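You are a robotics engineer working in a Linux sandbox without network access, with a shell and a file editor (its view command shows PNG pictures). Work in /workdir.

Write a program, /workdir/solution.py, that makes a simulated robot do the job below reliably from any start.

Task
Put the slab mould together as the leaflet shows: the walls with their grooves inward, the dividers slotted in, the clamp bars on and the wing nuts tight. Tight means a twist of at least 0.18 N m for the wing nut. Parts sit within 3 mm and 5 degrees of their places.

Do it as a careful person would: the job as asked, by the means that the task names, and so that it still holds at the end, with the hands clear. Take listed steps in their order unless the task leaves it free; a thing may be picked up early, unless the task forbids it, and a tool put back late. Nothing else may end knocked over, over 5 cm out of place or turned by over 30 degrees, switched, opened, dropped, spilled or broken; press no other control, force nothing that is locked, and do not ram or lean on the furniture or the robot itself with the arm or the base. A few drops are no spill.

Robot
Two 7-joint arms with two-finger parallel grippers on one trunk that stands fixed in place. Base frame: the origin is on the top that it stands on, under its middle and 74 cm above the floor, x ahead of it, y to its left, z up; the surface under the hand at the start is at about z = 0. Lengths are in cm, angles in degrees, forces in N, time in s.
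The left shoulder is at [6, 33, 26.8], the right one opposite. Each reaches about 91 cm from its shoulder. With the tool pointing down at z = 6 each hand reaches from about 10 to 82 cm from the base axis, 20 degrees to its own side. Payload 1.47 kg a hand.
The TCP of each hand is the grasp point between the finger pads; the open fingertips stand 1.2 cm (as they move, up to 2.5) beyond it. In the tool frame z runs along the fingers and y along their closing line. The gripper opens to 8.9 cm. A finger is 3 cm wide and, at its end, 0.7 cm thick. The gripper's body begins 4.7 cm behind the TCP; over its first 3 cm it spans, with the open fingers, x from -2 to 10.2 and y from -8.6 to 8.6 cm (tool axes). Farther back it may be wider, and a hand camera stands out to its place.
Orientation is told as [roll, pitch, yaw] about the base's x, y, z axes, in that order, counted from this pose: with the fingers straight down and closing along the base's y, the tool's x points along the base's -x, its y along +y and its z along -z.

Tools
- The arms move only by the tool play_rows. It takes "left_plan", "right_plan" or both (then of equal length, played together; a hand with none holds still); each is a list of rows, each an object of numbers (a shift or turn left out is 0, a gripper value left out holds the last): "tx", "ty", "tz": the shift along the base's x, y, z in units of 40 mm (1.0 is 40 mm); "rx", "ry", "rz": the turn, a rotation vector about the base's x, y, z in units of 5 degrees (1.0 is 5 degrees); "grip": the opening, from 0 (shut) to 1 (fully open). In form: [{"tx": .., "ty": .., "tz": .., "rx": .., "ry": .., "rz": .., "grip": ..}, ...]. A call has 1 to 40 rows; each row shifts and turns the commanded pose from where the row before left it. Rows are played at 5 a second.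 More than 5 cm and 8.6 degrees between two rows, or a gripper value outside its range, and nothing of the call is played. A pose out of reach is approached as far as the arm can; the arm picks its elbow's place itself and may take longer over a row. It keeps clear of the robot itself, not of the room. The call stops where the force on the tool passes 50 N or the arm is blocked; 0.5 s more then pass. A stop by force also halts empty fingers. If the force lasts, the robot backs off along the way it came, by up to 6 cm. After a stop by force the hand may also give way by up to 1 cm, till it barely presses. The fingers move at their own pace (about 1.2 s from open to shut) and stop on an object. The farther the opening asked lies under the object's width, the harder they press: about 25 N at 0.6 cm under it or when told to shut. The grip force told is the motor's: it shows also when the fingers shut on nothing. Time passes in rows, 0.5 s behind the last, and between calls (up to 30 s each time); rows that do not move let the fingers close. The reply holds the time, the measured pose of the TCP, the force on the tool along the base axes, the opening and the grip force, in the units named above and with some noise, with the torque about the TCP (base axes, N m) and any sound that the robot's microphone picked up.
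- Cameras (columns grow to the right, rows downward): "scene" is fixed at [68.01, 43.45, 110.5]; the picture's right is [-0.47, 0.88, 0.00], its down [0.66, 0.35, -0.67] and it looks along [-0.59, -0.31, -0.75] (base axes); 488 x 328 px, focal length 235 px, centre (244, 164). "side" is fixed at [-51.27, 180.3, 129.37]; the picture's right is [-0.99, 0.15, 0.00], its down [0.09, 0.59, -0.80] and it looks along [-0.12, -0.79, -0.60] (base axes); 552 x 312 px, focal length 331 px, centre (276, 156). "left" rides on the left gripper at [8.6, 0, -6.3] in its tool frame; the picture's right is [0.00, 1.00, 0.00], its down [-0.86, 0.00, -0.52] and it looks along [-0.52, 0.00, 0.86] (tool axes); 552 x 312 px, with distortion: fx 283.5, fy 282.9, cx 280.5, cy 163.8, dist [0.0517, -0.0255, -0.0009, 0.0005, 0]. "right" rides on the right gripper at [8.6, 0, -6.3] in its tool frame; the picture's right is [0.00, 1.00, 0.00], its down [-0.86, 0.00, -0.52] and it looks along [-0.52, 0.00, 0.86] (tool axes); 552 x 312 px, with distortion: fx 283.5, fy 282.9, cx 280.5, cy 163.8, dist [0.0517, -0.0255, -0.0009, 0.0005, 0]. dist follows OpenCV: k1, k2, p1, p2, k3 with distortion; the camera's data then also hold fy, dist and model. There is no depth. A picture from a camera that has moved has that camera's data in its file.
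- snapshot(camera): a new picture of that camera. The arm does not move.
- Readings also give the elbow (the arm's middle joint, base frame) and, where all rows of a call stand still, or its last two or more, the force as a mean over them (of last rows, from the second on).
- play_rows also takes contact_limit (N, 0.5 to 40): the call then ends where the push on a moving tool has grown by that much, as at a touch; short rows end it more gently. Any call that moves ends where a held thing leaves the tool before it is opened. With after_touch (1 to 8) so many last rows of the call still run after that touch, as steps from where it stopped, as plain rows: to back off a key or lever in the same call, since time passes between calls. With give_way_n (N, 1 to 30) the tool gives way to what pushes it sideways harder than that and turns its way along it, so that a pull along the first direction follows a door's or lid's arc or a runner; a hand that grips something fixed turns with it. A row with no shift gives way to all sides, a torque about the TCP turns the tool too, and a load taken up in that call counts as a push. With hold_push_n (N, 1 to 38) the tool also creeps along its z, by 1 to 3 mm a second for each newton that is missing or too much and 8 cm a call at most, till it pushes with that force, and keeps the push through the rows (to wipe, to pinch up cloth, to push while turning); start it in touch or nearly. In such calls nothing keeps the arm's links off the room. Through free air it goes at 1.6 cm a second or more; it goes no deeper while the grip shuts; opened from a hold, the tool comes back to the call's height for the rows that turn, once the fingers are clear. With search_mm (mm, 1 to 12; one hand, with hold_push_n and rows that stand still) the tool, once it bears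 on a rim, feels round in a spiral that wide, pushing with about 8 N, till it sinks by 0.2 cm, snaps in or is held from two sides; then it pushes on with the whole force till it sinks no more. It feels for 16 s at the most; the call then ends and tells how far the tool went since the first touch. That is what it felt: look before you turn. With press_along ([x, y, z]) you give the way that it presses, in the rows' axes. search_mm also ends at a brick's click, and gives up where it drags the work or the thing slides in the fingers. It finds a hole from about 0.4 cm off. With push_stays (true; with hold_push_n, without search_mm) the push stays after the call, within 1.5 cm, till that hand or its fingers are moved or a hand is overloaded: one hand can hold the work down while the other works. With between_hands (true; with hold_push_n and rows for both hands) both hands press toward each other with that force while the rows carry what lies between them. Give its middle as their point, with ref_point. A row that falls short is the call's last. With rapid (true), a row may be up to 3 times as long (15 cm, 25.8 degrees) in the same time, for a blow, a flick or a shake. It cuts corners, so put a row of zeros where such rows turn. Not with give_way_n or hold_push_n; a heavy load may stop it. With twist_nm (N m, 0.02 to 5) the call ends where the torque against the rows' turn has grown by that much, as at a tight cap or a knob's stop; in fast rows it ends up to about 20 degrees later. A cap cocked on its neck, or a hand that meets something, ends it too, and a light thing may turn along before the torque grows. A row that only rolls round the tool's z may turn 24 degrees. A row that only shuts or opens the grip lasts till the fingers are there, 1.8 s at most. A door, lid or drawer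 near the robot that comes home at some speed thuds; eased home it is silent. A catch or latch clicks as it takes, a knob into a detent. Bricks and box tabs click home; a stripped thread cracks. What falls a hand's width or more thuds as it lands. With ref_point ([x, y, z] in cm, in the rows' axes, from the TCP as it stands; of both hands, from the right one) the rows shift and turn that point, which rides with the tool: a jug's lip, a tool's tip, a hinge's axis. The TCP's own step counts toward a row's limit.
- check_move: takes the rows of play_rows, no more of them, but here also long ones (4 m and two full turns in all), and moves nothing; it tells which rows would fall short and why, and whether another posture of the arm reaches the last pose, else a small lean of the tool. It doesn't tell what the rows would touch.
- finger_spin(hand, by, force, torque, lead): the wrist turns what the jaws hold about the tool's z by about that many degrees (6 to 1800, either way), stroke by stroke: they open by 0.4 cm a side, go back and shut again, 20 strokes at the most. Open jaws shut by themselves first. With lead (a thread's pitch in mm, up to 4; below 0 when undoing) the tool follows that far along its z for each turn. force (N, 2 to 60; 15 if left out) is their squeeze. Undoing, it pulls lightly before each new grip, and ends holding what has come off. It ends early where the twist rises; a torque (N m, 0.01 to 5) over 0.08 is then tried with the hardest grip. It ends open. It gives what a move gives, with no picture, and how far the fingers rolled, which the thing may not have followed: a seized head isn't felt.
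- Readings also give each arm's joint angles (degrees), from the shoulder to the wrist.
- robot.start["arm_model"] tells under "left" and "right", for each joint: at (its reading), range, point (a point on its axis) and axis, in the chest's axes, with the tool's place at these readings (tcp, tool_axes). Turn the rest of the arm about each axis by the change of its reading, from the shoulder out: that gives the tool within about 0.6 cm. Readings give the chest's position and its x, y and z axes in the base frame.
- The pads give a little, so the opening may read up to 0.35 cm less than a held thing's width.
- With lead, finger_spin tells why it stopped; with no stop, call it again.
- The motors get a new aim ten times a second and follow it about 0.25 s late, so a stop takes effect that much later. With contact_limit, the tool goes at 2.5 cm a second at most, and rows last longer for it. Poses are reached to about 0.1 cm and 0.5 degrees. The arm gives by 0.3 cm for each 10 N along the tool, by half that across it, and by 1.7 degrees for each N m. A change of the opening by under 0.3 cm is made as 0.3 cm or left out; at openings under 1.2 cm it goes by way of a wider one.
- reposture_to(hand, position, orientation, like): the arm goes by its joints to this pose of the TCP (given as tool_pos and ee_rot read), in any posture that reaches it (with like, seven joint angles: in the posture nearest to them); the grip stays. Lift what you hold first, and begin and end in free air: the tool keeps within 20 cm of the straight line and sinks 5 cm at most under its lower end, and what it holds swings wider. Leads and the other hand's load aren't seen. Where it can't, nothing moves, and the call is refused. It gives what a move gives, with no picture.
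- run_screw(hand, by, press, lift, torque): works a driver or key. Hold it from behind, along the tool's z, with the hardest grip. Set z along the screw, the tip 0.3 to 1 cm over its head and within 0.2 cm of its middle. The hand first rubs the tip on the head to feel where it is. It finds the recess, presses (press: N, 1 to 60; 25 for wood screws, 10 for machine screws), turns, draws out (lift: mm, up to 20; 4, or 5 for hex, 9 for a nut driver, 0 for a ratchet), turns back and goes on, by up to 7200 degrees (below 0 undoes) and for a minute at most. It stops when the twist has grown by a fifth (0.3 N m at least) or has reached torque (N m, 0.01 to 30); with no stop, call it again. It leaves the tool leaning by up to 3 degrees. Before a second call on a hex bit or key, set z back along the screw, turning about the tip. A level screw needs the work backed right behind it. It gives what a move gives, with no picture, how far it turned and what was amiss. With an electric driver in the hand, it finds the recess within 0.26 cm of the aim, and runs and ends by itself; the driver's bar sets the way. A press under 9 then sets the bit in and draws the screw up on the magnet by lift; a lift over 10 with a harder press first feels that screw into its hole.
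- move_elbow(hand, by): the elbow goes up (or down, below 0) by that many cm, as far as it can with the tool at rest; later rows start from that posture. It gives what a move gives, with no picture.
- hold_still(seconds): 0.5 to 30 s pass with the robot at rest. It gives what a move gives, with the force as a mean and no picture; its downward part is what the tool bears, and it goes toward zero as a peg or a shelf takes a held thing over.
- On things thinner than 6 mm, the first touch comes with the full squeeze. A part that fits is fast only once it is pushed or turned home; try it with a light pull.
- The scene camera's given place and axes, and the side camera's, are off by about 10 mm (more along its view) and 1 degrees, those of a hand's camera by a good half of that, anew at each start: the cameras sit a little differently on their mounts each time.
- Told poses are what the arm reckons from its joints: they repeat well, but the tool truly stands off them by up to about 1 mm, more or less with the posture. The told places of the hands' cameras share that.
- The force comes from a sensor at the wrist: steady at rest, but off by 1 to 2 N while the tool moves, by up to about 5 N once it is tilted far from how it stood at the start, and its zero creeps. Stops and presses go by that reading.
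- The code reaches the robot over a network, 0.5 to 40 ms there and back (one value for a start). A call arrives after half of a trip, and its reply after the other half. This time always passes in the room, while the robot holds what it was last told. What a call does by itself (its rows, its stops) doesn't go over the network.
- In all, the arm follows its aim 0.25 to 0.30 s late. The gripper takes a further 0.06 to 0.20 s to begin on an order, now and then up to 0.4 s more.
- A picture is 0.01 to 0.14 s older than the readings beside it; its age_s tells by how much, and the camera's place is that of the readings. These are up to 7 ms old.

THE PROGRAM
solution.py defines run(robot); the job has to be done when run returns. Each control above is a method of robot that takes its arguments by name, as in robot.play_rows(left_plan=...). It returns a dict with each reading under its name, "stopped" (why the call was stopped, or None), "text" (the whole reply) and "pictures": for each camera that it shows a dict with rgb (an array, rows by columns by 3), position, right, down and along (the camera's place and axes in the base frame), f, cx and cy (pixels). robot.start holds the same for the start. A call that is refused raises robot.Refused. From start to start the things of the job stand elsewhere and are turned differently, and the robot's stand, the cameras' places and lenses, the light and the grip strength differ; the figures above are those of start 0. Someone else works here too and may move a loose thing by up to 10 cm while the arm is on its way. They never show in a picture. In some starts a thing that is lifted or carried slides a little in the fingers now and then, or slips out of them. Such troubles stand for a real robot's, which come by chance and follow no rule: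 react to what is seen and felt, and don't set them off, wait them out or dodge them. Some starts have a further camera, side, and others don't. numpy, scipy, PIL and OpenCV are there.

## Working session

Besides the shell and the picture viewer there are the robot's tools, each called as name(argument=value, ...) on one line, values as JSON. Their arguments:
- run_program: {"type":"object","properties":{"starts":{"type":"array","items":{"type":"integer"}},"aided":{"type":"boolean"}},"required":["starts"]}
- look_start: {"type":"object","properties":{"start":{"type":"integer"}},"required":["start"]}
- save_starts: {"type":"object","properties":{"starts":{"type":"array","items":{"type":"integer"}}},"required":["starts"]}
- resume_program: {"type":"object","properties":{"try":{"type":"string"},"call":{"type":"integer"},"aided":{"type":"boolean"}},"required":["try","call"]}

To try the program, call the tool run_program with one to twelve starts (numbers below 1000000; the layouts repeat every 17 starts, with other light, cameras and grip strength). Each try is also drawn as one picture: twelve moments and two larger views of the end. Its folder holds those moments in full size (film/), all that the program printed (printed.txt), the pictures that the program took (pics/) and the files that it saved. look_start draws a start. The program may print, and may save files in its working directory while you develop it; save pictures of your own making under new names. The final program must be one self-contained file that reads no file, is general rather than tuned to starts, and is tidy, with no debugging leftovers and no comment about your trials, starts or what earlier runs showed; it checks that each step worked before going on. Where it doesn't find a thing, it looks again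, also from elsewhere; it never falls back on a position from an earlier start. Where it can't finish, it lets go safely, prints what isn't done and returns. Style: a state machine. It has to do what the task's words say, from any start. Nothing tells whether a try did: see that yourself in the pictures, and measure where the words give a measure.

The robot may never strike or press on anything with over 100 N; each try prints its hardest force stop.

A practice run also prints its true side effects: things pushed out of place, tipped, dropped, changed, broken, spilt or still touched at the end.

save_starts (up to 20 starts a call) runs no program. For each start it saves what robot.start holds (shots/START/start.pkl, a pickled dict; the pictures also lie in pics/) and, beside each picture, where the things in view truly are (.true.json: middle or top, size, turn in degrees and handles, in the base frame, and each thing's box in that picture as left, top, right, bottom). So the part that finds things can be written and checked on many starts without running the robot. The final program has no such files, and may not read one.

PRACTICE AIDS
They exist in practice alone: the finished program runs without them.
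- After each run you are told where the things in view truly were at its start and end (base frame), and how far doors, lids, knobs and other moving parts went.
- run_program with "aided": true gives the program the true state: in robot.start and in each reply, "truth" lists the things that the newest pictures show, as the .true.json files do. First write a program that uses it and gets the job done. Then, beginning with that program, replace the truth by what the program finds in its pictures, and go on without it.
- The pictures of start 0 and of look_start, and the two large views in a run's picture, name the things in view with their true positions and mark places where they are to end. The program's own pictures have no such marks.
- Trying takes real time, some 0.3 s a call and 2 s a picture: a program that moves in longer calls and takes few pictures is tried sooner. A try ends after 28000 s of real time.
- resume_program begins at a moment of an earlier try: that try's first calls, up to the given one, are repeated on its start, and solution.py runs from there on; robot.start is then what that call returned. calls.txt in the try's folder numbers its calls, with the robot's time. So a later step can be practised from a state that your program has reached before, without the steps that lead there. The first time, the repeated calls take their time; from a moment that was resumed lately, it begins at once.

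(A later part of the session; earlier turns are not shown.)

```bash
cd /workdir; sed -n 1,420p src/h_job.py
```

```text
# ---------------------------------------------------------------- the job

OUTLOOKS = ((28, 20, 42), (44, 14, 42), (14, 52, 42))
PECKS = [(0, 0, 0), (0, 0.06, 0), (0, -0.06, 0), (0.07, 0, 0), (-0.07, 0, 0), (0, 0, 0.4), (0, 0, -0.4),
         (0.06, 0.1, 0), (-0.06, -0.1, 0), (-0.12, 0.05, 0), (0.12, -0.05, 0)]
NUT_PECKS = [np.zeros(3)] + [radius * direction(angle) for radius, step in ((0.13, 60), (0.26, 30))
                             for angle in range(90, 450, step)]
NUDGES = [(0, 0), (0.09, 0), (-0.09, 0), (0.17, 0), (-0.17, 0), (0, 0.09), (0, -0.09)]
REACHES = [(0, 0), (0, 0.2), (0, -0.2), (0, 0.4), (0, -0.4), (0.4, 0), (-0.4, 0)]
IN_HAND = (0.3, 0.15, 0.3, 3, 5, 2)
OVER_STUDS = STUD_TOP + 2.5
LOOSENED = 0.9
TIGHT = 0.36  # N m, with a margin for the noise of the reading and for settling
STROKE_END = 195
SLACK = 90  # degrees by which a wing nut first stays short of the bar
AWKWARD = 7  # the cost of a pick that is not tried at once
SETBACKS_PER_PART, SETBACKS_IN_ALL = 16, 60


class Job:
    """The state machine. Each state is a method that returns the next state, or None at the end."""

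    def __init__(self, robot):
        link = Link(robot)
        self.arms = [Arm(link, hand) for hand in HANDS]
        self.room = Room(self.arms)
        self.planner = Planner(self.room)
        self.views, self.bench = [], None
        self.plan = self.goal = self.sought = self.stray = self.leaning = None
        self.resume_at = self.survey
        self.setbacks = self.all_setbacks = self.pushes = 0

    @property
    def mould(self):
        return self.room.mould

    @property
    def hold(self):
        return self.plan.holds[0]

    def nearest_first(self, point):
        return sorted(self.arms, key=lambda arm: np.linalg.norm((point - arm.chain.shoulder)[:2]))

    # ------------------------------------------------------------ finding everything

    def look_around(self):
        """Each hand turns on the spot, high up, to find the base and the leaflet."""
        for arm in self.arms:
            arm.line(arm.pose.at_height(max(38, arm.pose.p[2])))
            spot = arm.pose.p
            if self.setbacks:
                spot = OUTLOOKS[self.setbacks % len(OUTLOOKS)] * np.array([1, np.sign(arm.chain.shoulder[1]), 1])
                self.room.park(self.room.other(arm))
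            azimuth = heading(spot - arm.chain.shoulder)
            rolls = np.linspace(30, 330, 5)[::1 if (arm.pose.yaw + 180 - azimuth) % 360 < 180 else -1]
            arm.reposture(Pose(spot, tool_axes(azimuth + rolls[0])))
            for roll in rolls:
                arm.line(Pose(spot, tool_axes(azimuth + roll)))
                self.views.append(self.room.view(arm))
            arm.straighten()
        base = find_base(self.views)
        if base is None:
            raise Trouble("the base was not found")
        for arm in self.arms:
            white_balance(self.views, base, arm.eye)
        self.note_surroundings(base)
        self.room.mould = Mould(base)
        return self.calibrate

    def note_surroundings(self, base):
        """The leaflet tells how the bench is laid out, and where the wall behind it is."""
        leaflet = find_leaflet(self.views, base)
        if leaflet is None:
            raise Trouble("the leaflet was not found")
        self.room.fixtures = leaflet_boxes(leaflet) + wall_boxes(leaflet)
        self.room.other_work = leaflet_boxes(leaflet, 36, 120)
        self.bench = Pose(base.p, leaflet.R)

    def calibrate(self):
        """Views of the base from all round give its place, and how the cameras sit on the hands."""
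        base = self.mould.base
        middle = base.pose(FLOOR_TOP * Z)
        for arm in self.nearest_first(middle)[::-1]:
            poses = self.room.viewpoints(arm, middle, 30, 5)
            poses += self.room.viewpoints(arm, middle, 25, 2, slants=(0, 15, 45))[::-1]
            self.views += self.room.views_from(arm, poses)
        eyes, trials = [arm.eye for arm in self.arms], []
        for quarter in (0, 90):
            for eye in eyes:
                eye.error = np.zeros(6)
            group = Group([Thing(BASE, base.pose.turned(quarter * Z))], (1, 1, 0.05, 0, 0, 4))
            fit(self.views, [group], eyes=eyes, reaches=(12, 9) + COARSE)
            trials.append((group.quality, group.things[0].pose, [eye.error for eye in eyes]))
        quality, base.pose, errors = max(trials, key=lambda trial: trial[0])
        log('  calibrate', [t[0] for t in trials], base.pose.p, base.pose.yaw, errors)
        if quality < 0.6:
            raise Trouble("the base's outline does not fit the pictures")
        for eye, error in zip(eyes, errors):
            eye.error = error
            white_balance(self.views, base.pose, eye)
        self.note_surroundings(base.pose.at_height(0))
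        return self.survey

    def look_over(self, spots, distance, count, screens=Boxes()):
        """Views of spots, past some screens, each by the nearer arm that can see it."""
        plans = {arm: [] for arm in self.arms}
        for spot in spots:
            wanted = count
            for arm in self.nearest_first(spot):
                poses = self.room.viewpoints(arm, spot, distance, wanted, screens) if wanted else []
                plans[arm] += poses
                wanted -= len(poses)
        return [view for arm, poses in plans.items() for view in self.room.views_from(arm, poses)]

    def survey(self):
        """Finds the parts in their holders and the wing nuts on the bench."""
        room, base = self.room, self.mould.base
        self.views += self.look_over(self.bench([(x, 3, 3) for x in (-36, -22, 22, 36)]), 30, 2)
        for kinds, count in (([LONG_WALL], 2), ([SHORT_WALL], 2), ([ONE_SLOT, TWO_SLOT], 3), ([BAR], 2)):
            frame = self.bench.at_height(base.pose.p[2] + HOLDER_TOP)
            room.loose += find_standing(self.views, kinds, frame, (56, 28), room.things, count)
        groups = [Group([base], (1, 1, 0.1, 0, 0, 4))] + [Group([thing], LOOSE) for thing in room.loose]
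        fit(self.views, groups, eyes=[arm.eye for arm in self.arms], reaches=(5,) + FINE)
        self.mould.level = base.pose.p[2]
        for kinds, width, rim in (((LONG_WALL, SHORT_WALL), 20.0, 2.5), ((ONE_SLOT, TWO_SLOT), 21.5, 1.75)):
            parts = [thing for thing in room.loose if thing.kind in kinds]
            if parts:
                holder = Holder(parts, self.bench, width, rim)
                room.fixtures += holder.boxes
                room.free_spots += holder.free_spots
                room.other_work += holder.beyond if ONE_SLOT in kinds else Boxes()
        room.loose += find_nuts(self.views, brass_spots(self.views, self.bench, (65, 50), (0.9,), room.things), room.things)
        log('  eyes', [a.eye.error for a in self.arms], [round(g.quality, 2) for g in groups], 'base', base.pose.p, base.pose.yaw)
        log(*['  found %s %s %.1f\n' % (t.kind.name, t.middle, t.pose.yaw) for t in room.loose])
        self.setbacks = 0
        return self.make_room

    def make_room(self):
        """Where a place lies too near a shoulder for either hand, draws the empty base a little way on by a rail."""
        self.resume_at = self.make_room if self.setbacks < 3 else self.choose
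        base, shift = self.mould.base, self.planner.best_slide()
        log('  slide', shift)
        holds = [hold for hold in self.planner.picks(base, RAIL_GRIPS)
                 if self.room.effort(hold.arm, (base.pose @ hold.grip.pose).moved(shift), 1, base) < math.inf]
        if not shift.any() or not holds:
            return self.choose
        arm, grip = holds[0].arm, holds[0].grip
        self.room.park(self.room.other(arm))
        arm.set_opening(grip.opening)
        self.room.go(arm, (base.pose @ grip.pose).raised(8))
        arm.straighten()
        self.mould.measure([self.room.view(arm)], self.room.things)
        goal = base.pose @ grip.pose
        arm.line(goal.raised(1.5))
        arm.feel(goal.p - arm.pose.p)
        if arm.pose.p[2] > goal.p[2] + 0.3 or not grip.fits(arm.shut()):
            log('  rail', arm.pose.gap(goal), arm.opening, arm.wrench())
            self.planner.failed_picks.append(goal)
            arm.release(grip.opening)
            raise Trouble("the fingers missed the base's rail")
        start, self.resume_at = arm.pose.p, self.choose
        arm.feel(shift, limit=25, step=0.3)
        log('  slid', arm.pose.p - start, arm.wrench())
        self.mould.move_to(base.pose.moved((arm.pose.p - start) * [1, 1, 0]))
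        arm.release(grip.opening)
        self.mould.measure([self.room.view(arm)], self.room.things)
        return self.choose

    def find_mould(self):
        """Looks for the mould anew, from all sides."""
        base = self.mould.base.pose
        for arm in self.arms:
            self.room.back_out(arm)
        views = self.look_over([base(FLOOR_TOP * Z)], 36, 5)
        found = find_base(views)
        if found is None:
            raise MouldMoved("the mould was not found")
        self.mould.move_to(flat(*found.p[:2], base.p[2], base.yaw + wrap(found.yaw - base.yaw, 90)))
        self.mould.measure(views, self.room.things, 1.5)
        return self.regroup

    def find(self, views, kind, point, radius):
        """Adds a part that the views show near a point to those known; tells whether there was one."""
        if kind is NUT:
            found = self.nuts_near(views, point, radius)
        else:
            targets = [self.mould.target(place) for place in self.mould.open_places() if place.kind is kind]
            found = find_stray(views, kind, point, radius, self.room.things, self.room.fixtures, targets)
        log('  find', kind.name, point, [(t.middle, t.pose.R[2]) for t in found])
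        self.room.loose += found
        self.stray = min(found, key=lambda thing: np.linalg.norm(thing.middle - point), default=None)
        return bool(found)

    def nuts_near(self, views, point, radius):
        """The wing nuts near a point; where the views leave doubt, the likeliest spots get a closer look."""
        things = self.room.things
        spots = brass_spots(views, flat(*point[:2]), (radius, radius), (0.9, 3.2, 8.5), things)
        found = find_nuts(views, spots, things)
        if found and len(found[0].views) > 2:
            return found
        for spot in [nut.middle for nut in found] or spots[:2]:
            close = self.look_over([spot], 22, 3, joined(thing.boxes for thing in things))
            if nuts := find_nuts(views + close, [spot], things):
                return nuts
        return found

    def search_near(self):
        """Looks from all sides where a part was last known to be, and then round that spot."""
        kind, spot = self.sought[0], np.r_[self.sought[1][:2], 2.0]
        views = self.look_over([spot], 28, 4)
        self.mould.in_doubt |= kind is not NUT
        if not self.find(views, kind, spot, 15):
            views += self.look_over([spot + 17 * direction(angle) for angle in range(0, 360, 90)], 30, 2)
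            self.find(views, kind, spot, 30)
        return self.choose

    def search_wide(self):
        """Looks over the whole bench, spot by spot, for a part of the kind that is wanted next."""
        kind = self.mould.open_places()[0].kind
        spots = self.bench([(x, y, 2) for x in (0, -28, 28, -52, 52) for y in (4, -20)])
        for spot in spots:
            if self.find(self.look_over([spot], 32, 3), kind, spot, 20):
                return self.choose
        print(f"No {kind.name} was found.")
        return self.give_up

    # ------------------------------------------------------------ fetching a part

    def choose(self):
        """Chooses the next part, its place, the hands and the grips; a part that had strayed goes first."""
        places, self.resume_at = self.mould.open_places(), self.choose
        if self.mould.in_doubt:
            return self.check_mould
        if not places:
            return self.tighten if self.mould.untried else self.finish
        things = [thing for thing in self.room.loose if thing.kind is places[0].kind]
        if not things:
            return self.search_wide
        for place, thing in itertools.product(places, things):
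            if self.mould.contains(place, thing):
                return self.adopt(place, thing)
        self.plan = self.best_plan(places, things)
        if not self.plan:
            self.room.loose.remove(things[0])
            raise Missing(f"no way was found to fetch a {things[0].kind.name}", things[0].kind, things[0].middle)
        log('  plan', self.plan.thing.kind.name, self.plan.thing.middle, [(h.arm.hand, h.grip.pose.p, h.grip.pose.R[:, 2], round(h.cost, 1), h.place and h.place.pose.p, h.turn) for h in self.plan.holds], [m.p for m in self.plan.meetings], self.plan.spot and self.plan.spot.p)
        return self.hover

    def best_plan(self, places, things):
        """The plan for one of the things, or None. A stray goes first, and is pushed free if it is hard to get at."""
        planner = self.planner
        if self.stray in things:
            plan = planner.by_caution(planner.plan, places, [self.stray])
            if not plan or not plan.holds[0].place and plan.holds[0].cost > AWKWARD + 1.5 * self.pushes:
                plan = planner.by_caution(planner.push_free, self.stray) or plan
            if plan:
                return plan
        return planner.by_caution(planner.plan, places, things)

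    def adopt(self, place, thing):
        """Goes on with a part that has slipped into its place."""
        if thing.kind is not NUT:
            self.room.loose.remove(thing)
            place.thing = Thing(place.kind, self.mould.target(place))
            return self.choose
        thing.pose = flat(*self.mould.target(place).p[:2], self.mould.base.pose.p[2] + THREAD_TOP, thing.pose.yaw)
        self.reach_nut(place, thing)
        self.room.loose.remove(thing)
        thing.pose = self.target.at_height(self.target.p[2] + self.nut_gap() - 0.1).turned(-self.swept(thing.pose.yaw) * Z)
        self.hold.arm.set_opening(STROKE_OPENING)
        return self.run_down

    def hover(self):
        """Looks at the part from just above; if it has moved, the plan is made anew.

        A stray that has been found time and again is trusted, even if it is badly seen from there.
        """
        thing, arm, grip = self.plan.thing, self.hold.arm, self.hold.grip
        pose, stance = thing.pose, thing.stance
        self.room.park(self.room.other(arm))
        arm.set_opening(grip.opening)
        self.room.go(arm, (pose @ grip.pose).backed(7))
        arm.straighten()
        if not relocate(thing, self.room.view(arm), self.room.things) and (thing is not self.stray or self.setbacks < 3):
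            self.room.loose.remove(thing)
            raise Missing(f"the {thing.kind.name} is not where it was", thing.kind, thing.middle)
        self.goal = thing.stance @ stance.inv() @ pose @ grip.pose
        shift, turn = pose.gap(thing.pose)
        log('  relocated', thing.middle, shift, turn)
        return self.choose if np.linalg.norm(shift) > 1 or np.linalg.norm(turn) > 15 else self.reach_down

    def reach_down(self):
        """Feels down to the part; after a touch just short of the goal, the fingertips keep room to shut above that."""
        arm, grip, along = self.hold.arm, self.hold.grip, self.goal.R[:, 2]
        arm.line(self.goal.backed(3.5))
        touched = arm.feel(self.goal.p + 0.3 * grip.low * along - arm.pose.p, step=0.3)
        log('  down', touched, arm.pose.gap(self.goal))
        if touched and (self.goal.p - arm.pose.p) @ along > 0.5:
            arm.release(grip.opening)
            raise Trouble(f"the fingers met something at the {self.plan.thing.kind.name}")
        if touched and grip.low:
            arm.feel(0.45 * along, limit=2.5, step=0.06)
            log('  again', arm.pose.gap(self.goal), arm.read('contact_force'))
        if touched:
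            room = finger_reach(grip.width) - finger_reach(grip.opening) + (0 if grip.low else 0.12)
            arm.play([row(-room * along), row()])
        return self.pick_up if self.plan.push is None else self.push_part

    def push_part(self):
        """Pushes a part that is hard to get at a little way on, or drags it by a light pressure from above."""
        thing, arm = self.plan.thing, self.hold.arm
        self.room.loose.remove(thing)
        self.pushes += 1
        if self.hold.grip.low:
            arm.feel(-Z, limit=2.5, step=0.1)
            arm.play([row()] * 3 + rows_between(arm.pose, arm.pose.moved(self.plan.push), 0.3), hold_push_n=4)
        else:
            arm.feel(self.plan.push, limit=5, step=0.25)
        log('  pushed', self.hold.grip.low, self.plan.push, arm.pose.p - self.goal.p, arm.read('contact_force'), said(arm.link.reading['text']))
        clear = arm.pose.moved(0.8 * Z if self.hold.grip.low else -0.5 * unit(self.plan.push))
        arm.follow([clear, clear.backed(8)])
        raise Missing(f"the {thing.kind.name} had to be pushed free", thing.kind, thing.middle + self.plan.push)

    def pick_up(self):
        """Shuts the fingers on the part and lifts it."""
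        thing, arm, grip = self.plan.thing, self.hold.arm, self.hold.grip
        width = arm.shut()
        log('  gripped', width, grip.width, arm.pose.gap(self.goal))
        self.room.loose.remove(thing)
        if not (grip.fits(width) or self.plan.spot and 0.2 < width < grip.width):
            arm.release(grip.opening)
            raise Missing(f"the fingers missed the {thing.kind.name}", thing.kind, thing.middle)
        arm.take(thing)
        self.pushes = 0
        arm.play([row(0.5 * Z), row()])
        if arm.feel(1.6 * Z, limit=10, step=0.4):
            arm.release(grip.opening)
            raise Missing(f"the {thing.kind.name} did not come free", thing.kind, thing.middle)
        arm.line(self.room.within_reach(arm, arm.pose.raised(5)))
        return self.size_up if grip.askew and thing.kind is not NUT else self.carry

    def size_up(self):
        """Sees how far a part that was taken askew has turned between the pads, and plans the rest of its way anew."""
        arm, grip, thing = self.hold.arm, self.hold.grip, self.plan.thing
        view, pads = self.room.view(arm), arm.pose.backed(-2)
        groups = [Group([Thing(thing.kind, arm.load.pose.turned(roll * pads.R[:, 0], pads.p))], IN_HAND, pads)
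                  for roll in range(-28, 29, 7)]
        for group in groups:
            fit([view], [group], reaches=(5,) + FINE)
        best = max(groups, key=lambda group: group.quality + group.ends_quality / 2)
        log('  size up', [(round(g.quality, 2), round(g.ends_quality, 2), (arm.pose.inv() @ g.things[0].pose).R[1].round(2)) for g in groups], grip.pose.inv().R[1])
        if best.found:
            arm.held.pose = arm.pose.inv() @ best.things[0].pose
        grip.pose = arm.held.pose.inv()
        puts = self.planner.puts(self.mould.open_places())
        plans = (way(thing, puts, [self.hold]) for way in (self.planner.pass_once, self.planner.pass_twice))
        self.plan = next(filter(None, plans), self.plan)
        return self.carry

    def carry(self):
        if len(self.plan.holds) > 1:
            return self.hand_over
        return self.lay_down if self.plan.spot else self.set_level

    def hand_over(self):
        """The other hand takes the part in free air."""
        giving, taking = self.plan.holds[:2]
        giver, taker = giving.arm, taking.arm
        self.room.park(taker)
        self.room.go(giver, giver.holding(self.plan.meetings[0]))
        giver.straighten()
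        taker.set_opening(taking.grip.opening)
        self.room.go(taker, (giver.load.pose @ taking.grip.pose).backed(7))
        load = giver.load
        refit(load, [self.room.view(giver), self.room.view(taker)], IN_HAND, giver.pose.backed(-2))
        giver.held.pose = giver.pose.inv() @ load.pose
        if not self.reach_for(giver, taker, taking.grip):
            self.plan.misses += 1
            if self.plan.misses > 1:
                self.plan_to_lay_down()
            raise Trouble(f"the {taker.hand} hand could not take the {load.kind.name}")
        self.plan.misses = 0
        taker.take(Thing(load.kind, giver.load.pose @ taking.grip.symmetry))
        taking.grip = taking.grip.mirrored(taking.grip.symmetry)
        del self.plan.holds[0], self.plan.meetings[0]
        giver.release(giving.grip.opening)
        self.room.park(giver)
        return self.carry

    @staticmethod
    def reach_for(giver, taker, grip):
        """Feels in with open fingers, a little to one side after each bump; tells whether they got the part."""
        for aside in REACHES:
            giver.check_hold()
            goal = giver.load.pose @ grip.pose @ Pose(np.r_[aside, 0])
            taker.line(goal.backed(3.5))
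            taker.feel(goal.p - taker.pose.p, limit=2.5, step=0.25)
            log('  reach', aside, taker.pose.gap(goal))
            if np.linalg.norm(goal.p - taker.pose.p) < 0.3 and grip.fits(taker.shut()):
                log('  taken', taker.opening, taker.wrench())
                return True
            taker.release(grip.opening)
        return False

    def plan_to_lay_down(self):
        """Changes the plan: the part goes to a free spot, or else straight down."""
        arm, thing = self.hold.arm, self.plan.thing
        spot = self.planner.laying_pose(arm, thing)
        if spot is None:
            spot, around = arm.pose, self.room.scene()
            while arm.hand_boxes.placed(spot).distance(around) > 0.6:
                spot = spot.raised(-0.5)
        self.plan = Plan(thing, [self.hold], spot=spot)

    def lay_down(self):
        """Lays the part on a free spot, to be fetched from there."""
        arm = self.hold.arm
        self.room.park(self.room.other(arm))
```

```bash
cd /workdir; sed -n 420,790p src/h_job.py
```

```text
        self.room.park(self.room.other(arm))
        self.room.go(arm, self.plan.spot.raised(6))
        arm.feel(-8 * Z, limit=2.0, step=0.25)
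        self.sought = arm.load.kind, arm.load.middle
        self.setbacks += 1
        arm.release(arm.opening + 2)
        return self.search_near if self.setbacks <= SETBACKS_PER_PART else self.give_up

    # ------------------------------------------------------------ putting it in its place

    @property
    def target(self):
        return self.mould.target(self.hold.place, self.hold.turn)

    @property
    def foot(self):
        """Height of the held part's foot over the base's."""
        return self.hold.arm.load.pose.p[2] - self.mould.base.pose.p[2]

    def aim(self, height, aside=(0, 0, 0)):
        """The tool's pose that holds the part over its place, with its foot at a height; aside is x, y and yaw."""
        part = self.target.at_height(self.mould.base.pose.p[2] + height) @ flat(aside[0], aside[1], 0, aside[2])
        return self.hold.arm.holding(part)

    def rest(self):
        """The first rest on which the hand can set its part down, as the part's pose there."""
        arm, base, margin = self.hold.arm, self.mould.base.pose, self.room.joint_margin - 2
        hand, obstacles = gripper_boxes(self.hold.grip.width + LOOSENED), self.room.obstacles(arm)
        rests = [flat(*base((x, y, z)), self.target.yaw + turn) for x, y, z, turn in self.hold.place.rests]
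        return max(rests, key=lambda rest: min(0.25, *(self.room.gap(arm, arm.holding(via), hand, obstacles, margin)
                                                       for via in (rest, rest.at_height(OVER_STUDS)))))

    def set_level(self):
        """Sets the part down on a rest for a moment, which tells its height in the fingers.

        If it has slid, or has not gone in before, the fingers let it stand level there and take it anew.
        """
        arm, grip, kind = self.hold.arm, self.hold.grip, self.hold.place.kind
        self.room.park(self.room.other(arm))
        self.room.go(arm, arm.holding(self.rest().at_height(OVER_STUDS)))
        arm.straighten()
        self.mould.measure([self.room.view(arm)], self.room.things + [arm.load])
        rest = self.rest()
        self.room.go(arm, arm.holding(rest.at_height(OVER_STUDS)))
        arm.line(arm.holding(rest.raised(2.8)))
        touched = arm.feel(-3.8 * Z, limit=3 if kind is NUT else 6, step=0.12)
        excess = arm.load.pose.p[2] - rest.p[2]
        log('  rest', touched, self.mould.base.pose.local(rest.p), round(excess, 3), arm.wrench())
        if not touched or excess > 2.5:
            raise Trouble(f"the {kind.name} did not meet the mould as it should")
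        standing = flat(*arm.load.pose.p[:2], rest.p[2], arm.load.pose.yaw)
        if abs(excess) > (0.3 if kind is NUT else 0.15) or self.plan.misses:
            arm.set_opening(grip.width + LOOSENED)
            arm.feel((standing @ grip.pose).p - arm.pose.p)
            log('  anew', arm.pose.gap(standing @ grip.pose))
            if not grip.fits(arm.shut()):
                arm.release(grip.opening)
                raise Missing(f"the fingers lost the {kind.name} on the mould", kind, rest.p)
        arm.take(Thing(kind, standing))
        arm.line(arm.pose.raised(OVER_STUDS - rest.p[2]))
        return self.line_up

    def line_up(self):
        """Brings the part just over its place, by views that show both."""
        arm, place = self.hold.arm, self.hold.place
        self.room.go(arm, self.aim(OVER_STUDS))
        arm.straighten()
        arm.line(self.aim(place.entry + 0.8))
        seen = False
        for _ in range(2):
            arm.settle(self.aim(place.entry + 0.5))
            seen = self.measure(0.09 if seen else 0.5)
            log('  line up', arm.pose.gap(self.aim(place.entry + 0.5)))
        return self.seat

    def measure(self, doubt):
        """One view shows both the held part and the mould; tells whether the part was made out."""
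        arm = self.hold.arm
        view, load = self.room.view(arm), arm.load
        seen = load.kind is NUT or refit(load, [view], (doubt, 0.1, 0, 0, 0, 0.3), Pose(arm.pose.p, load.pose.R))
        arm.held.pose = arm.pose.inv() @ load.pose
        self.mould.measure([view], self.room.things + [load], 0.15)
        return seen

    def seat(self):
        """Lowers the part very gently, a little to one side each time that it stands on a rim.

        After a miss the tries are spread more widely; a wing nut that misses again is laid down and taken anew.
        """
        arm, place, misses = self.hold.arm, self.hold.place, self.plan.misses
        pecks, limit = (NUT_PECKS, 2.0) if place.kind is NUT else (PECKS, 1.0)
        if misses:
            spread = (1 + misses / 2) * np.array([0.17, 0.17, 0] if place.kind is NUT else [0.08, 0.08, 0.3])
            pecks = pecks[:1] + list(spread * self.room.chance.normal(size=(14, 3)))
        above = place.entry + (0.45 if place.kind is NUT else 0.3)
        for aside in pecks:
            arm.settle(self.aim(above, aside))
            log('   peck', np.round(aside, 2), self.target.local(arm.load.pose.p), round(wrap(arm.load.pose.yaw - self.target.yaw), 2))
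            arm.feel((place.entry - 0.45 - self.foot) * Z, limit=limit, step=0.06)
            log('     at', round(self.foot - place.entry, 2), self.target.local(arm.load.pose.p))
            excess = self.foot - place.entry
            if excess < -0.3 and self.press_home():
                self.plan.thing.pose = self.target.at_height(self.mould.base.pose.p[2] + place.home)
                return self.run_down if place.kind is NUT else self.let_go
            if place.kind is NUT and excess > 0.15:  # it has slid down between the pads
                arm.held.pose = arm.pose.inv() @ arm.load.pose.raised(-excess)
            arm.play(rows_between(arm.pose, arm.pose.raised(above - self.foot), 0.5))
            if excess < -0.3 or excess > 0.2 and place.kind is not NUT:
                break
        self.plan.misses += 1
        if place.kind is NUT and misses:
            self.plan_to_lay_down()
        raise Trouble(f"the {place.kind.name} did not go in")

    def press_home(self):
        """Slides the part down in its guides, with a nudge where it catches; tells whether it is far enough in."""
        arm, place = self.hold.arm, self.hold.place
        axes, last = self.target.R[:, :2], np.zeros(2)
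        for nudge in np.array(NUDGES):
            if nudge.any():
                arm.play([row(0.25 * Z), row(axes @ (nudge - last))])
                last = nudge
            arm.feel((place.home - 0.3 - self.foot) * Z, limit=4.5)
            log('   pressed', nudge, round(self.foot - place.home, 2), [w @ self.target.R for w in arm.wrench()])
            if self.foot < place.home + 0.15:
                return True
        arm.play([row(-axes @ last)])
        return self.foot < place.home + max(0.36, 0.25 * (place.entry - place.home))

    def let_go(self):
        """Lets go of the part, and presses both its ends down."""
        arm, place, grip = self.hold.arm, self.hold.place, self.hold.grip
        place.thing, self.resume_at = Thing(place.kind, self.target), self.check_part
        arm.set_opening(grip.opening)
        arm.line(arm.pose.raised(5))
        far = -np.sign(grip.pose.p[0]) * place.kind.length * np.array([0.3, 0.15, 0])
        excess = [self.press(place.thing, spots, 12) for spots in (far, -far)]
        if abs(excess[0]) > 0.3:
            excess[0] = self.press(place.thing, far, 12)
        if np.abs(excess).max() > 0.3:
            place.thing, self.resume_at = None, self.choose
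            raise Missing(f"the {place.kind.name} is not down in its place", place.kind, self.target.p)
        return self.check_part

    def check_part(self):
        """Checks from above that the part is in its place."""
        arm, place = self.hold.arm, self.hold.place
        self.resume_at = self.choose
        self.room.go(arm, (place.thing.pose @ self.hold.grip.pose).backed(7))
        arm.set_opening(FULL_OPEN)
        if not self.mould.measure([self.room.view(arm)], self.room.things):
            self.setbacks = 0
        log(*['     %s %s %.2f\n' % (p.kind.name, (self.mould.base.pose.inv() @ p.thing.pose).p - p.pose.p, wrap((self.mould.base.pose.inv() @ p.thing.pose).yaw - p.pose.yaw, 180)) for p in self.mould.places if p.thing])
        return self.choose

    def check_mould(self):
        """Looks at the mould from all sides. A long wall astray is righted; any other part is put in anew if it can be."""
        mould = self.mould
        astray = mould.measure(self.look_over([mould.base.pose(FLOOR_TOP * Z)], 28, 4), self.room.things)
        self.leaning = next((place for place in astray if place.kind is LONG_WALL and place.rightings < 3), None)
        if self.leaning:
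            return self.right_wall
        mould.in_doubt = False
        for place in filter(mould.is_open_to, astray):
            place.thing = None
            raise Missing(f"a {place.kind.name} does not sit in its place", place.kind, mould.target(place).p)
        for place in astray:
            place.spoilt = True
        return self.choose

    def right_wall(self):
        """Sets open fingers astride a long wall that may lean, and eases it upright from either side."""
        self.leaning.rightings += 1
        wall = self.leaning.thing
        wall.pose = self.mould.target(self.leaning)
        for hold in self.planner.by_caution(self.planner.picks, wall, RIGHTING_GRIPS)[:1]:
            arm, astride = hold.arm, wall.pose @ hold.grip.pose
            self.room.park(self.room.other(arm))
            arm.set_opening(hold.grip.opening)
            self.room.go(arm, astride.raised(5))
            if not arm.feel(astride.p - arm.pose.p, step=0.3):
                for side in (-1, 1):
                    shift = side * (arm.opening - wall.kind.width) / 2 * wall.pose.R[:, 1]
                    arm.feel(astride.p + shift - arm.pose.p, limit=6)
                    log('  righting', wall.pose.local(arm.pose.p), shift @ wall.pose.R, arm.read('contact_force'))
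                arm.line(astride)
            arm.line(astride.raised(5))
        return self.check_mould

    def press(self, thing, spots, force):
        """Presses on a part with shut fingers, at the first spot in reach; returns by how much it stands too high."""
        arm, start = self.hold.arm, self.hold.arm.pose
        tips = [Pose(thing.pose((spot, 0, thing.kind.height)), start.R) for spot in spots]
        tools = [tip.backed(finger_reach(0)).raised(1.5 * abs(start.R[2, 0])) for tip in tips]
        hand, obstacles = gripper_boxes(0), self.room.obstacles(arm)
        tool = next((tool for tool in tools if self.room.gap(arm, tool.raised(1), hand, obstacles, 4) > 0.5), tools[-1])
        arm.shut()
        arm.follow([tool.at_height(start.p[2]), tool.raised(1.6)])
        arm.feel(-2.4 * Z, limit=force, step=0.2)
        excess = arm.pose.p[2] - tool.p[2]
        log('  press', thing.kind.name, thing.pose.local(tool.p), round(excess, 3), arm.read('contact_force'))
        arm.line(tool.at_height(start.p[2]), step=1.0)
        return excess

    # ------------------------------------------------------------ the wing nuts

    def reach_nut(self, place, nut):
        """Brings open fingers down round a wing nut that is on its stud."""
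        puts = self.planner.by_caution(self.planner.puts, [place], nut)
        if not puts:
            raise Trouble("no hand can turn the wing nut")
        self.plan = Plan(nut, puts[:1])
        arm = self.hold.arm
        self.room.park(self.room.other(arm))
        arm.set_opening(STROKE_OPENING)
        self.room.go(arm, self.stroke_pose.raised(STROKE_LIFT))
        arm.straighten()
        self.mould.measure([self.room.view(arm)], self.room.things)
        arm.line(self.stroke_pose.raised(1.5))
        if arm.feel(self.stroke_pose.p - arm.pose.p, step=0.3):
            raise Trouble("the fingers met something at the wing nut")

    def swept(self, yaw):
        """How many degrees into a stroke a wing nut's yaw lies."""
        return wrap(self.target.yaw - yaw - 100) + 100

    @property
    def stroke_pose(self):
        """The tool's pose on the wing nut, as early in a stroke as its wings allow."""
        nut = self.plan.thing.pose
        angle = wrap(self.swept(nut.yaw) - 80, 180) + 80
        return self.target.at_height(nut.p[2] + 0.1).turned(-angle * Z) @ self.hold.grip.pose

    def regrip(self):
        """Opens the fingers, rolls back and takes the wings anew."""
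        arm, start = self.hold.arm, self.stroke_pose
        arm.held = None
        back = self.swept(arm.pose.yaw + 180) - self.swept(start.yaw + 180)
        arm.play([row(opening=STROKE_OPENING)] + roll_rows(back, 22.5))
        arm.play(rows_between(arm.pose, start) + [row(opening=0)])
        log('  regrip', round(self.swept(start.yaw + 180)), arm.opening, arm.pose.gap(start), arm.read('contact_force'), arm.link.reading['clock'])
        if not self.hold.grip.fits(arm.opening):
            arm.release(STROKE_OPENING, STROKE_LIFT)
            self.hold.place.thing = None
            raise Missing("the fingers missed the wing nut on its stud", NUT, start.p)

    def turn_nut(self, angle, step, **limit):
        """Screws the wing nut on by an angle, or to the end of the stroke; tells whether it was stopped early."""
        arm, nut = self.hold.arm, self.plan.thing
        if arm.held or arm.opening > 1 or self.swept(arm.pose.yaw + 180) > STROKE_END - 15:
            self.regrip()
        before = self.swept(arm.pose.yaw + 180)
        stopped = arm.play(roll_rows(-min(angle, STROKE_END - before), step), **limit)
        turned = self.swept(arm.pose.yaw + 180) - before
        nut.pose = flat(*self.target.p[:2], nut.pose.p[2] - THREAD_PITCH * turned / 360, arm.pose.yaw + 180)
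        log('   turned', round(turned, 1), bool(stopped), 'deg %.0f' % ((self.target.p[2] - nut.pose.p[2]) * 3600), arm.read('contact_force'), arm.read('wrist_torque'), arm.opening, said(arm.link.reading['text']))
        return stopped is not None

    def nut_gap(self):
        """How far the wing nut is over the bar, as a touch on its wings tells."""
        self.hold.arm.release(STROKE_OPENING, 3)
        return self.press(Thing(NUT, self.target), [0], 3)

    def run_down(self):
        """Spins the wing nut down to just over the bar, for one tight nut alone would tip the bar up."""
        nut, place = self.plan.thing, self.hold.place
        for _ in range(16):
            left = (nut.pose.p[2] - self.target.p[2]) / THREAD_PITCH * 360 - SLACK
            if left < 10 or self.turn_nut(left, 22.5, twist_nm=0.2):
                break
        if abs(self.nut_gap()) > 0.3:
            raise Missing("the wing nut has not gone down its stud", NUT, nut.middle)
        place.thing, self.setbacks = nut, 0
        self.mould.in_doubt |= not self.mould.open_places()
        return self.choose

    def tighten(self):
        """Turns the next wing nut till it meets the bar, then step by step till it bears the twist of a tight one."""
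        place = self.mould.untried[0]
        self.reach_nut(place, place.thing)
        arm = self.hold.arm
        idle = arm.twist(2)
        for _ in range(6):
            if self.turn_nut(180, 5, twist_nm=0.15):
                break
        for _ in range(40):
            self.turn_nut(4, 2)
            twist = arm.read("wrist_torque")[2] - idle
            twist = arm.twist(6) - idle if twist > TIGHT - 0.12 else twist
            log('    twist', round(twist, 3), round(idle, 3))
            if twist > TIGHT:
                arm.release(STROKE_OPENING, STROKE_LIFT)
                del self.mould.untried[0]
                self.setbacks = 0
                return self.choose
        arm.release(STROKE_OPENING, STROKE_LIFT)
        raise Trouble("the wing nut does not get tight")

    # ------------------------------------------------------------ setbacks and the end

    def setback(self, state, trouble):
        """The state to go on with after a trouble."""
        print(f"Setback: {trouble}.")
        self.setbacks += 1
        self.all_setbacks += 1
        if state in (self.give_up, self.finish):
            return self.finish if state == self.give_up else None
        if self.setbacks > SETBACKS_PER_PART or self.all_setbacks > SETBACKS_IN_ALL:
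            return self.give_up
        if state in (self.look_around, self.calibrate):
            return self.look_around
        if isinstance(trouble, MouldMoved) or state == self.find_mould:
            return self.find_mould
        if state in (self.hover, self.reach_down, self.push_part, self.pick_up):
            self.planner.failed_picks.append(self.plan.thing.pose @ self.hold.grip.pose)
        if isinstance(trouble, Missing):
            self.sought = trouble.kind, trouble.point
            return self.search_near
        if any(arm.held for arm in self.arms):
            self.plan.troubles += 1
            if self.plan.troubles > 3 or isinstance(trouble, Turned) and not self.plan.spot:
                self.plan_to_lay_down()
        return self.regroup

    def regroup(self):
        """Lifts the hands clear, and takes the job up again."""
        for arm in self.arms:
            self.room.back_out(arm)
        return self.carry if any(arm.held for arm in self.arms) else self.resume_at

    def give_up(self):
        """Lays down what a hand still holds."""
        for arm in self.arms:
            if arm.held:
                with contextlib.suppress(Trouble):
                    self.plan_to_lay_down()
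                    self.lay_down()
            if arm.held:
                arm.feel(-arm.pose.p[2] * Z, step=0.3)
                arm.release(arm.opening + 1.5)
        return self.finish

    def finish(self):
        """Takes the hands away, and tells what isn't done."""
        places = self.mould.places if self.mould else [place for step in leaflet_steps() for place in step]
        left = [place.kind.name for place in places if not place.thing or place.spoilt]
        left += ["tightening the wing nuts"] if not self.mould or self.mould.untried else []
        print("Not done: " + ", ".join(left) + "." if left else "The mould is put together.")
        for arm in self.arms:
            with contextlib.suppress(Trouble):
                self.room.park(arm)
        return None


def run(robot):
    job = Job(robot)
    state = job.look_around
    while state:
        try:
            state = state()
        except (Trouble, ValueError, cv2.error) as trouble:
            state = job.setback(state, trouble)
```

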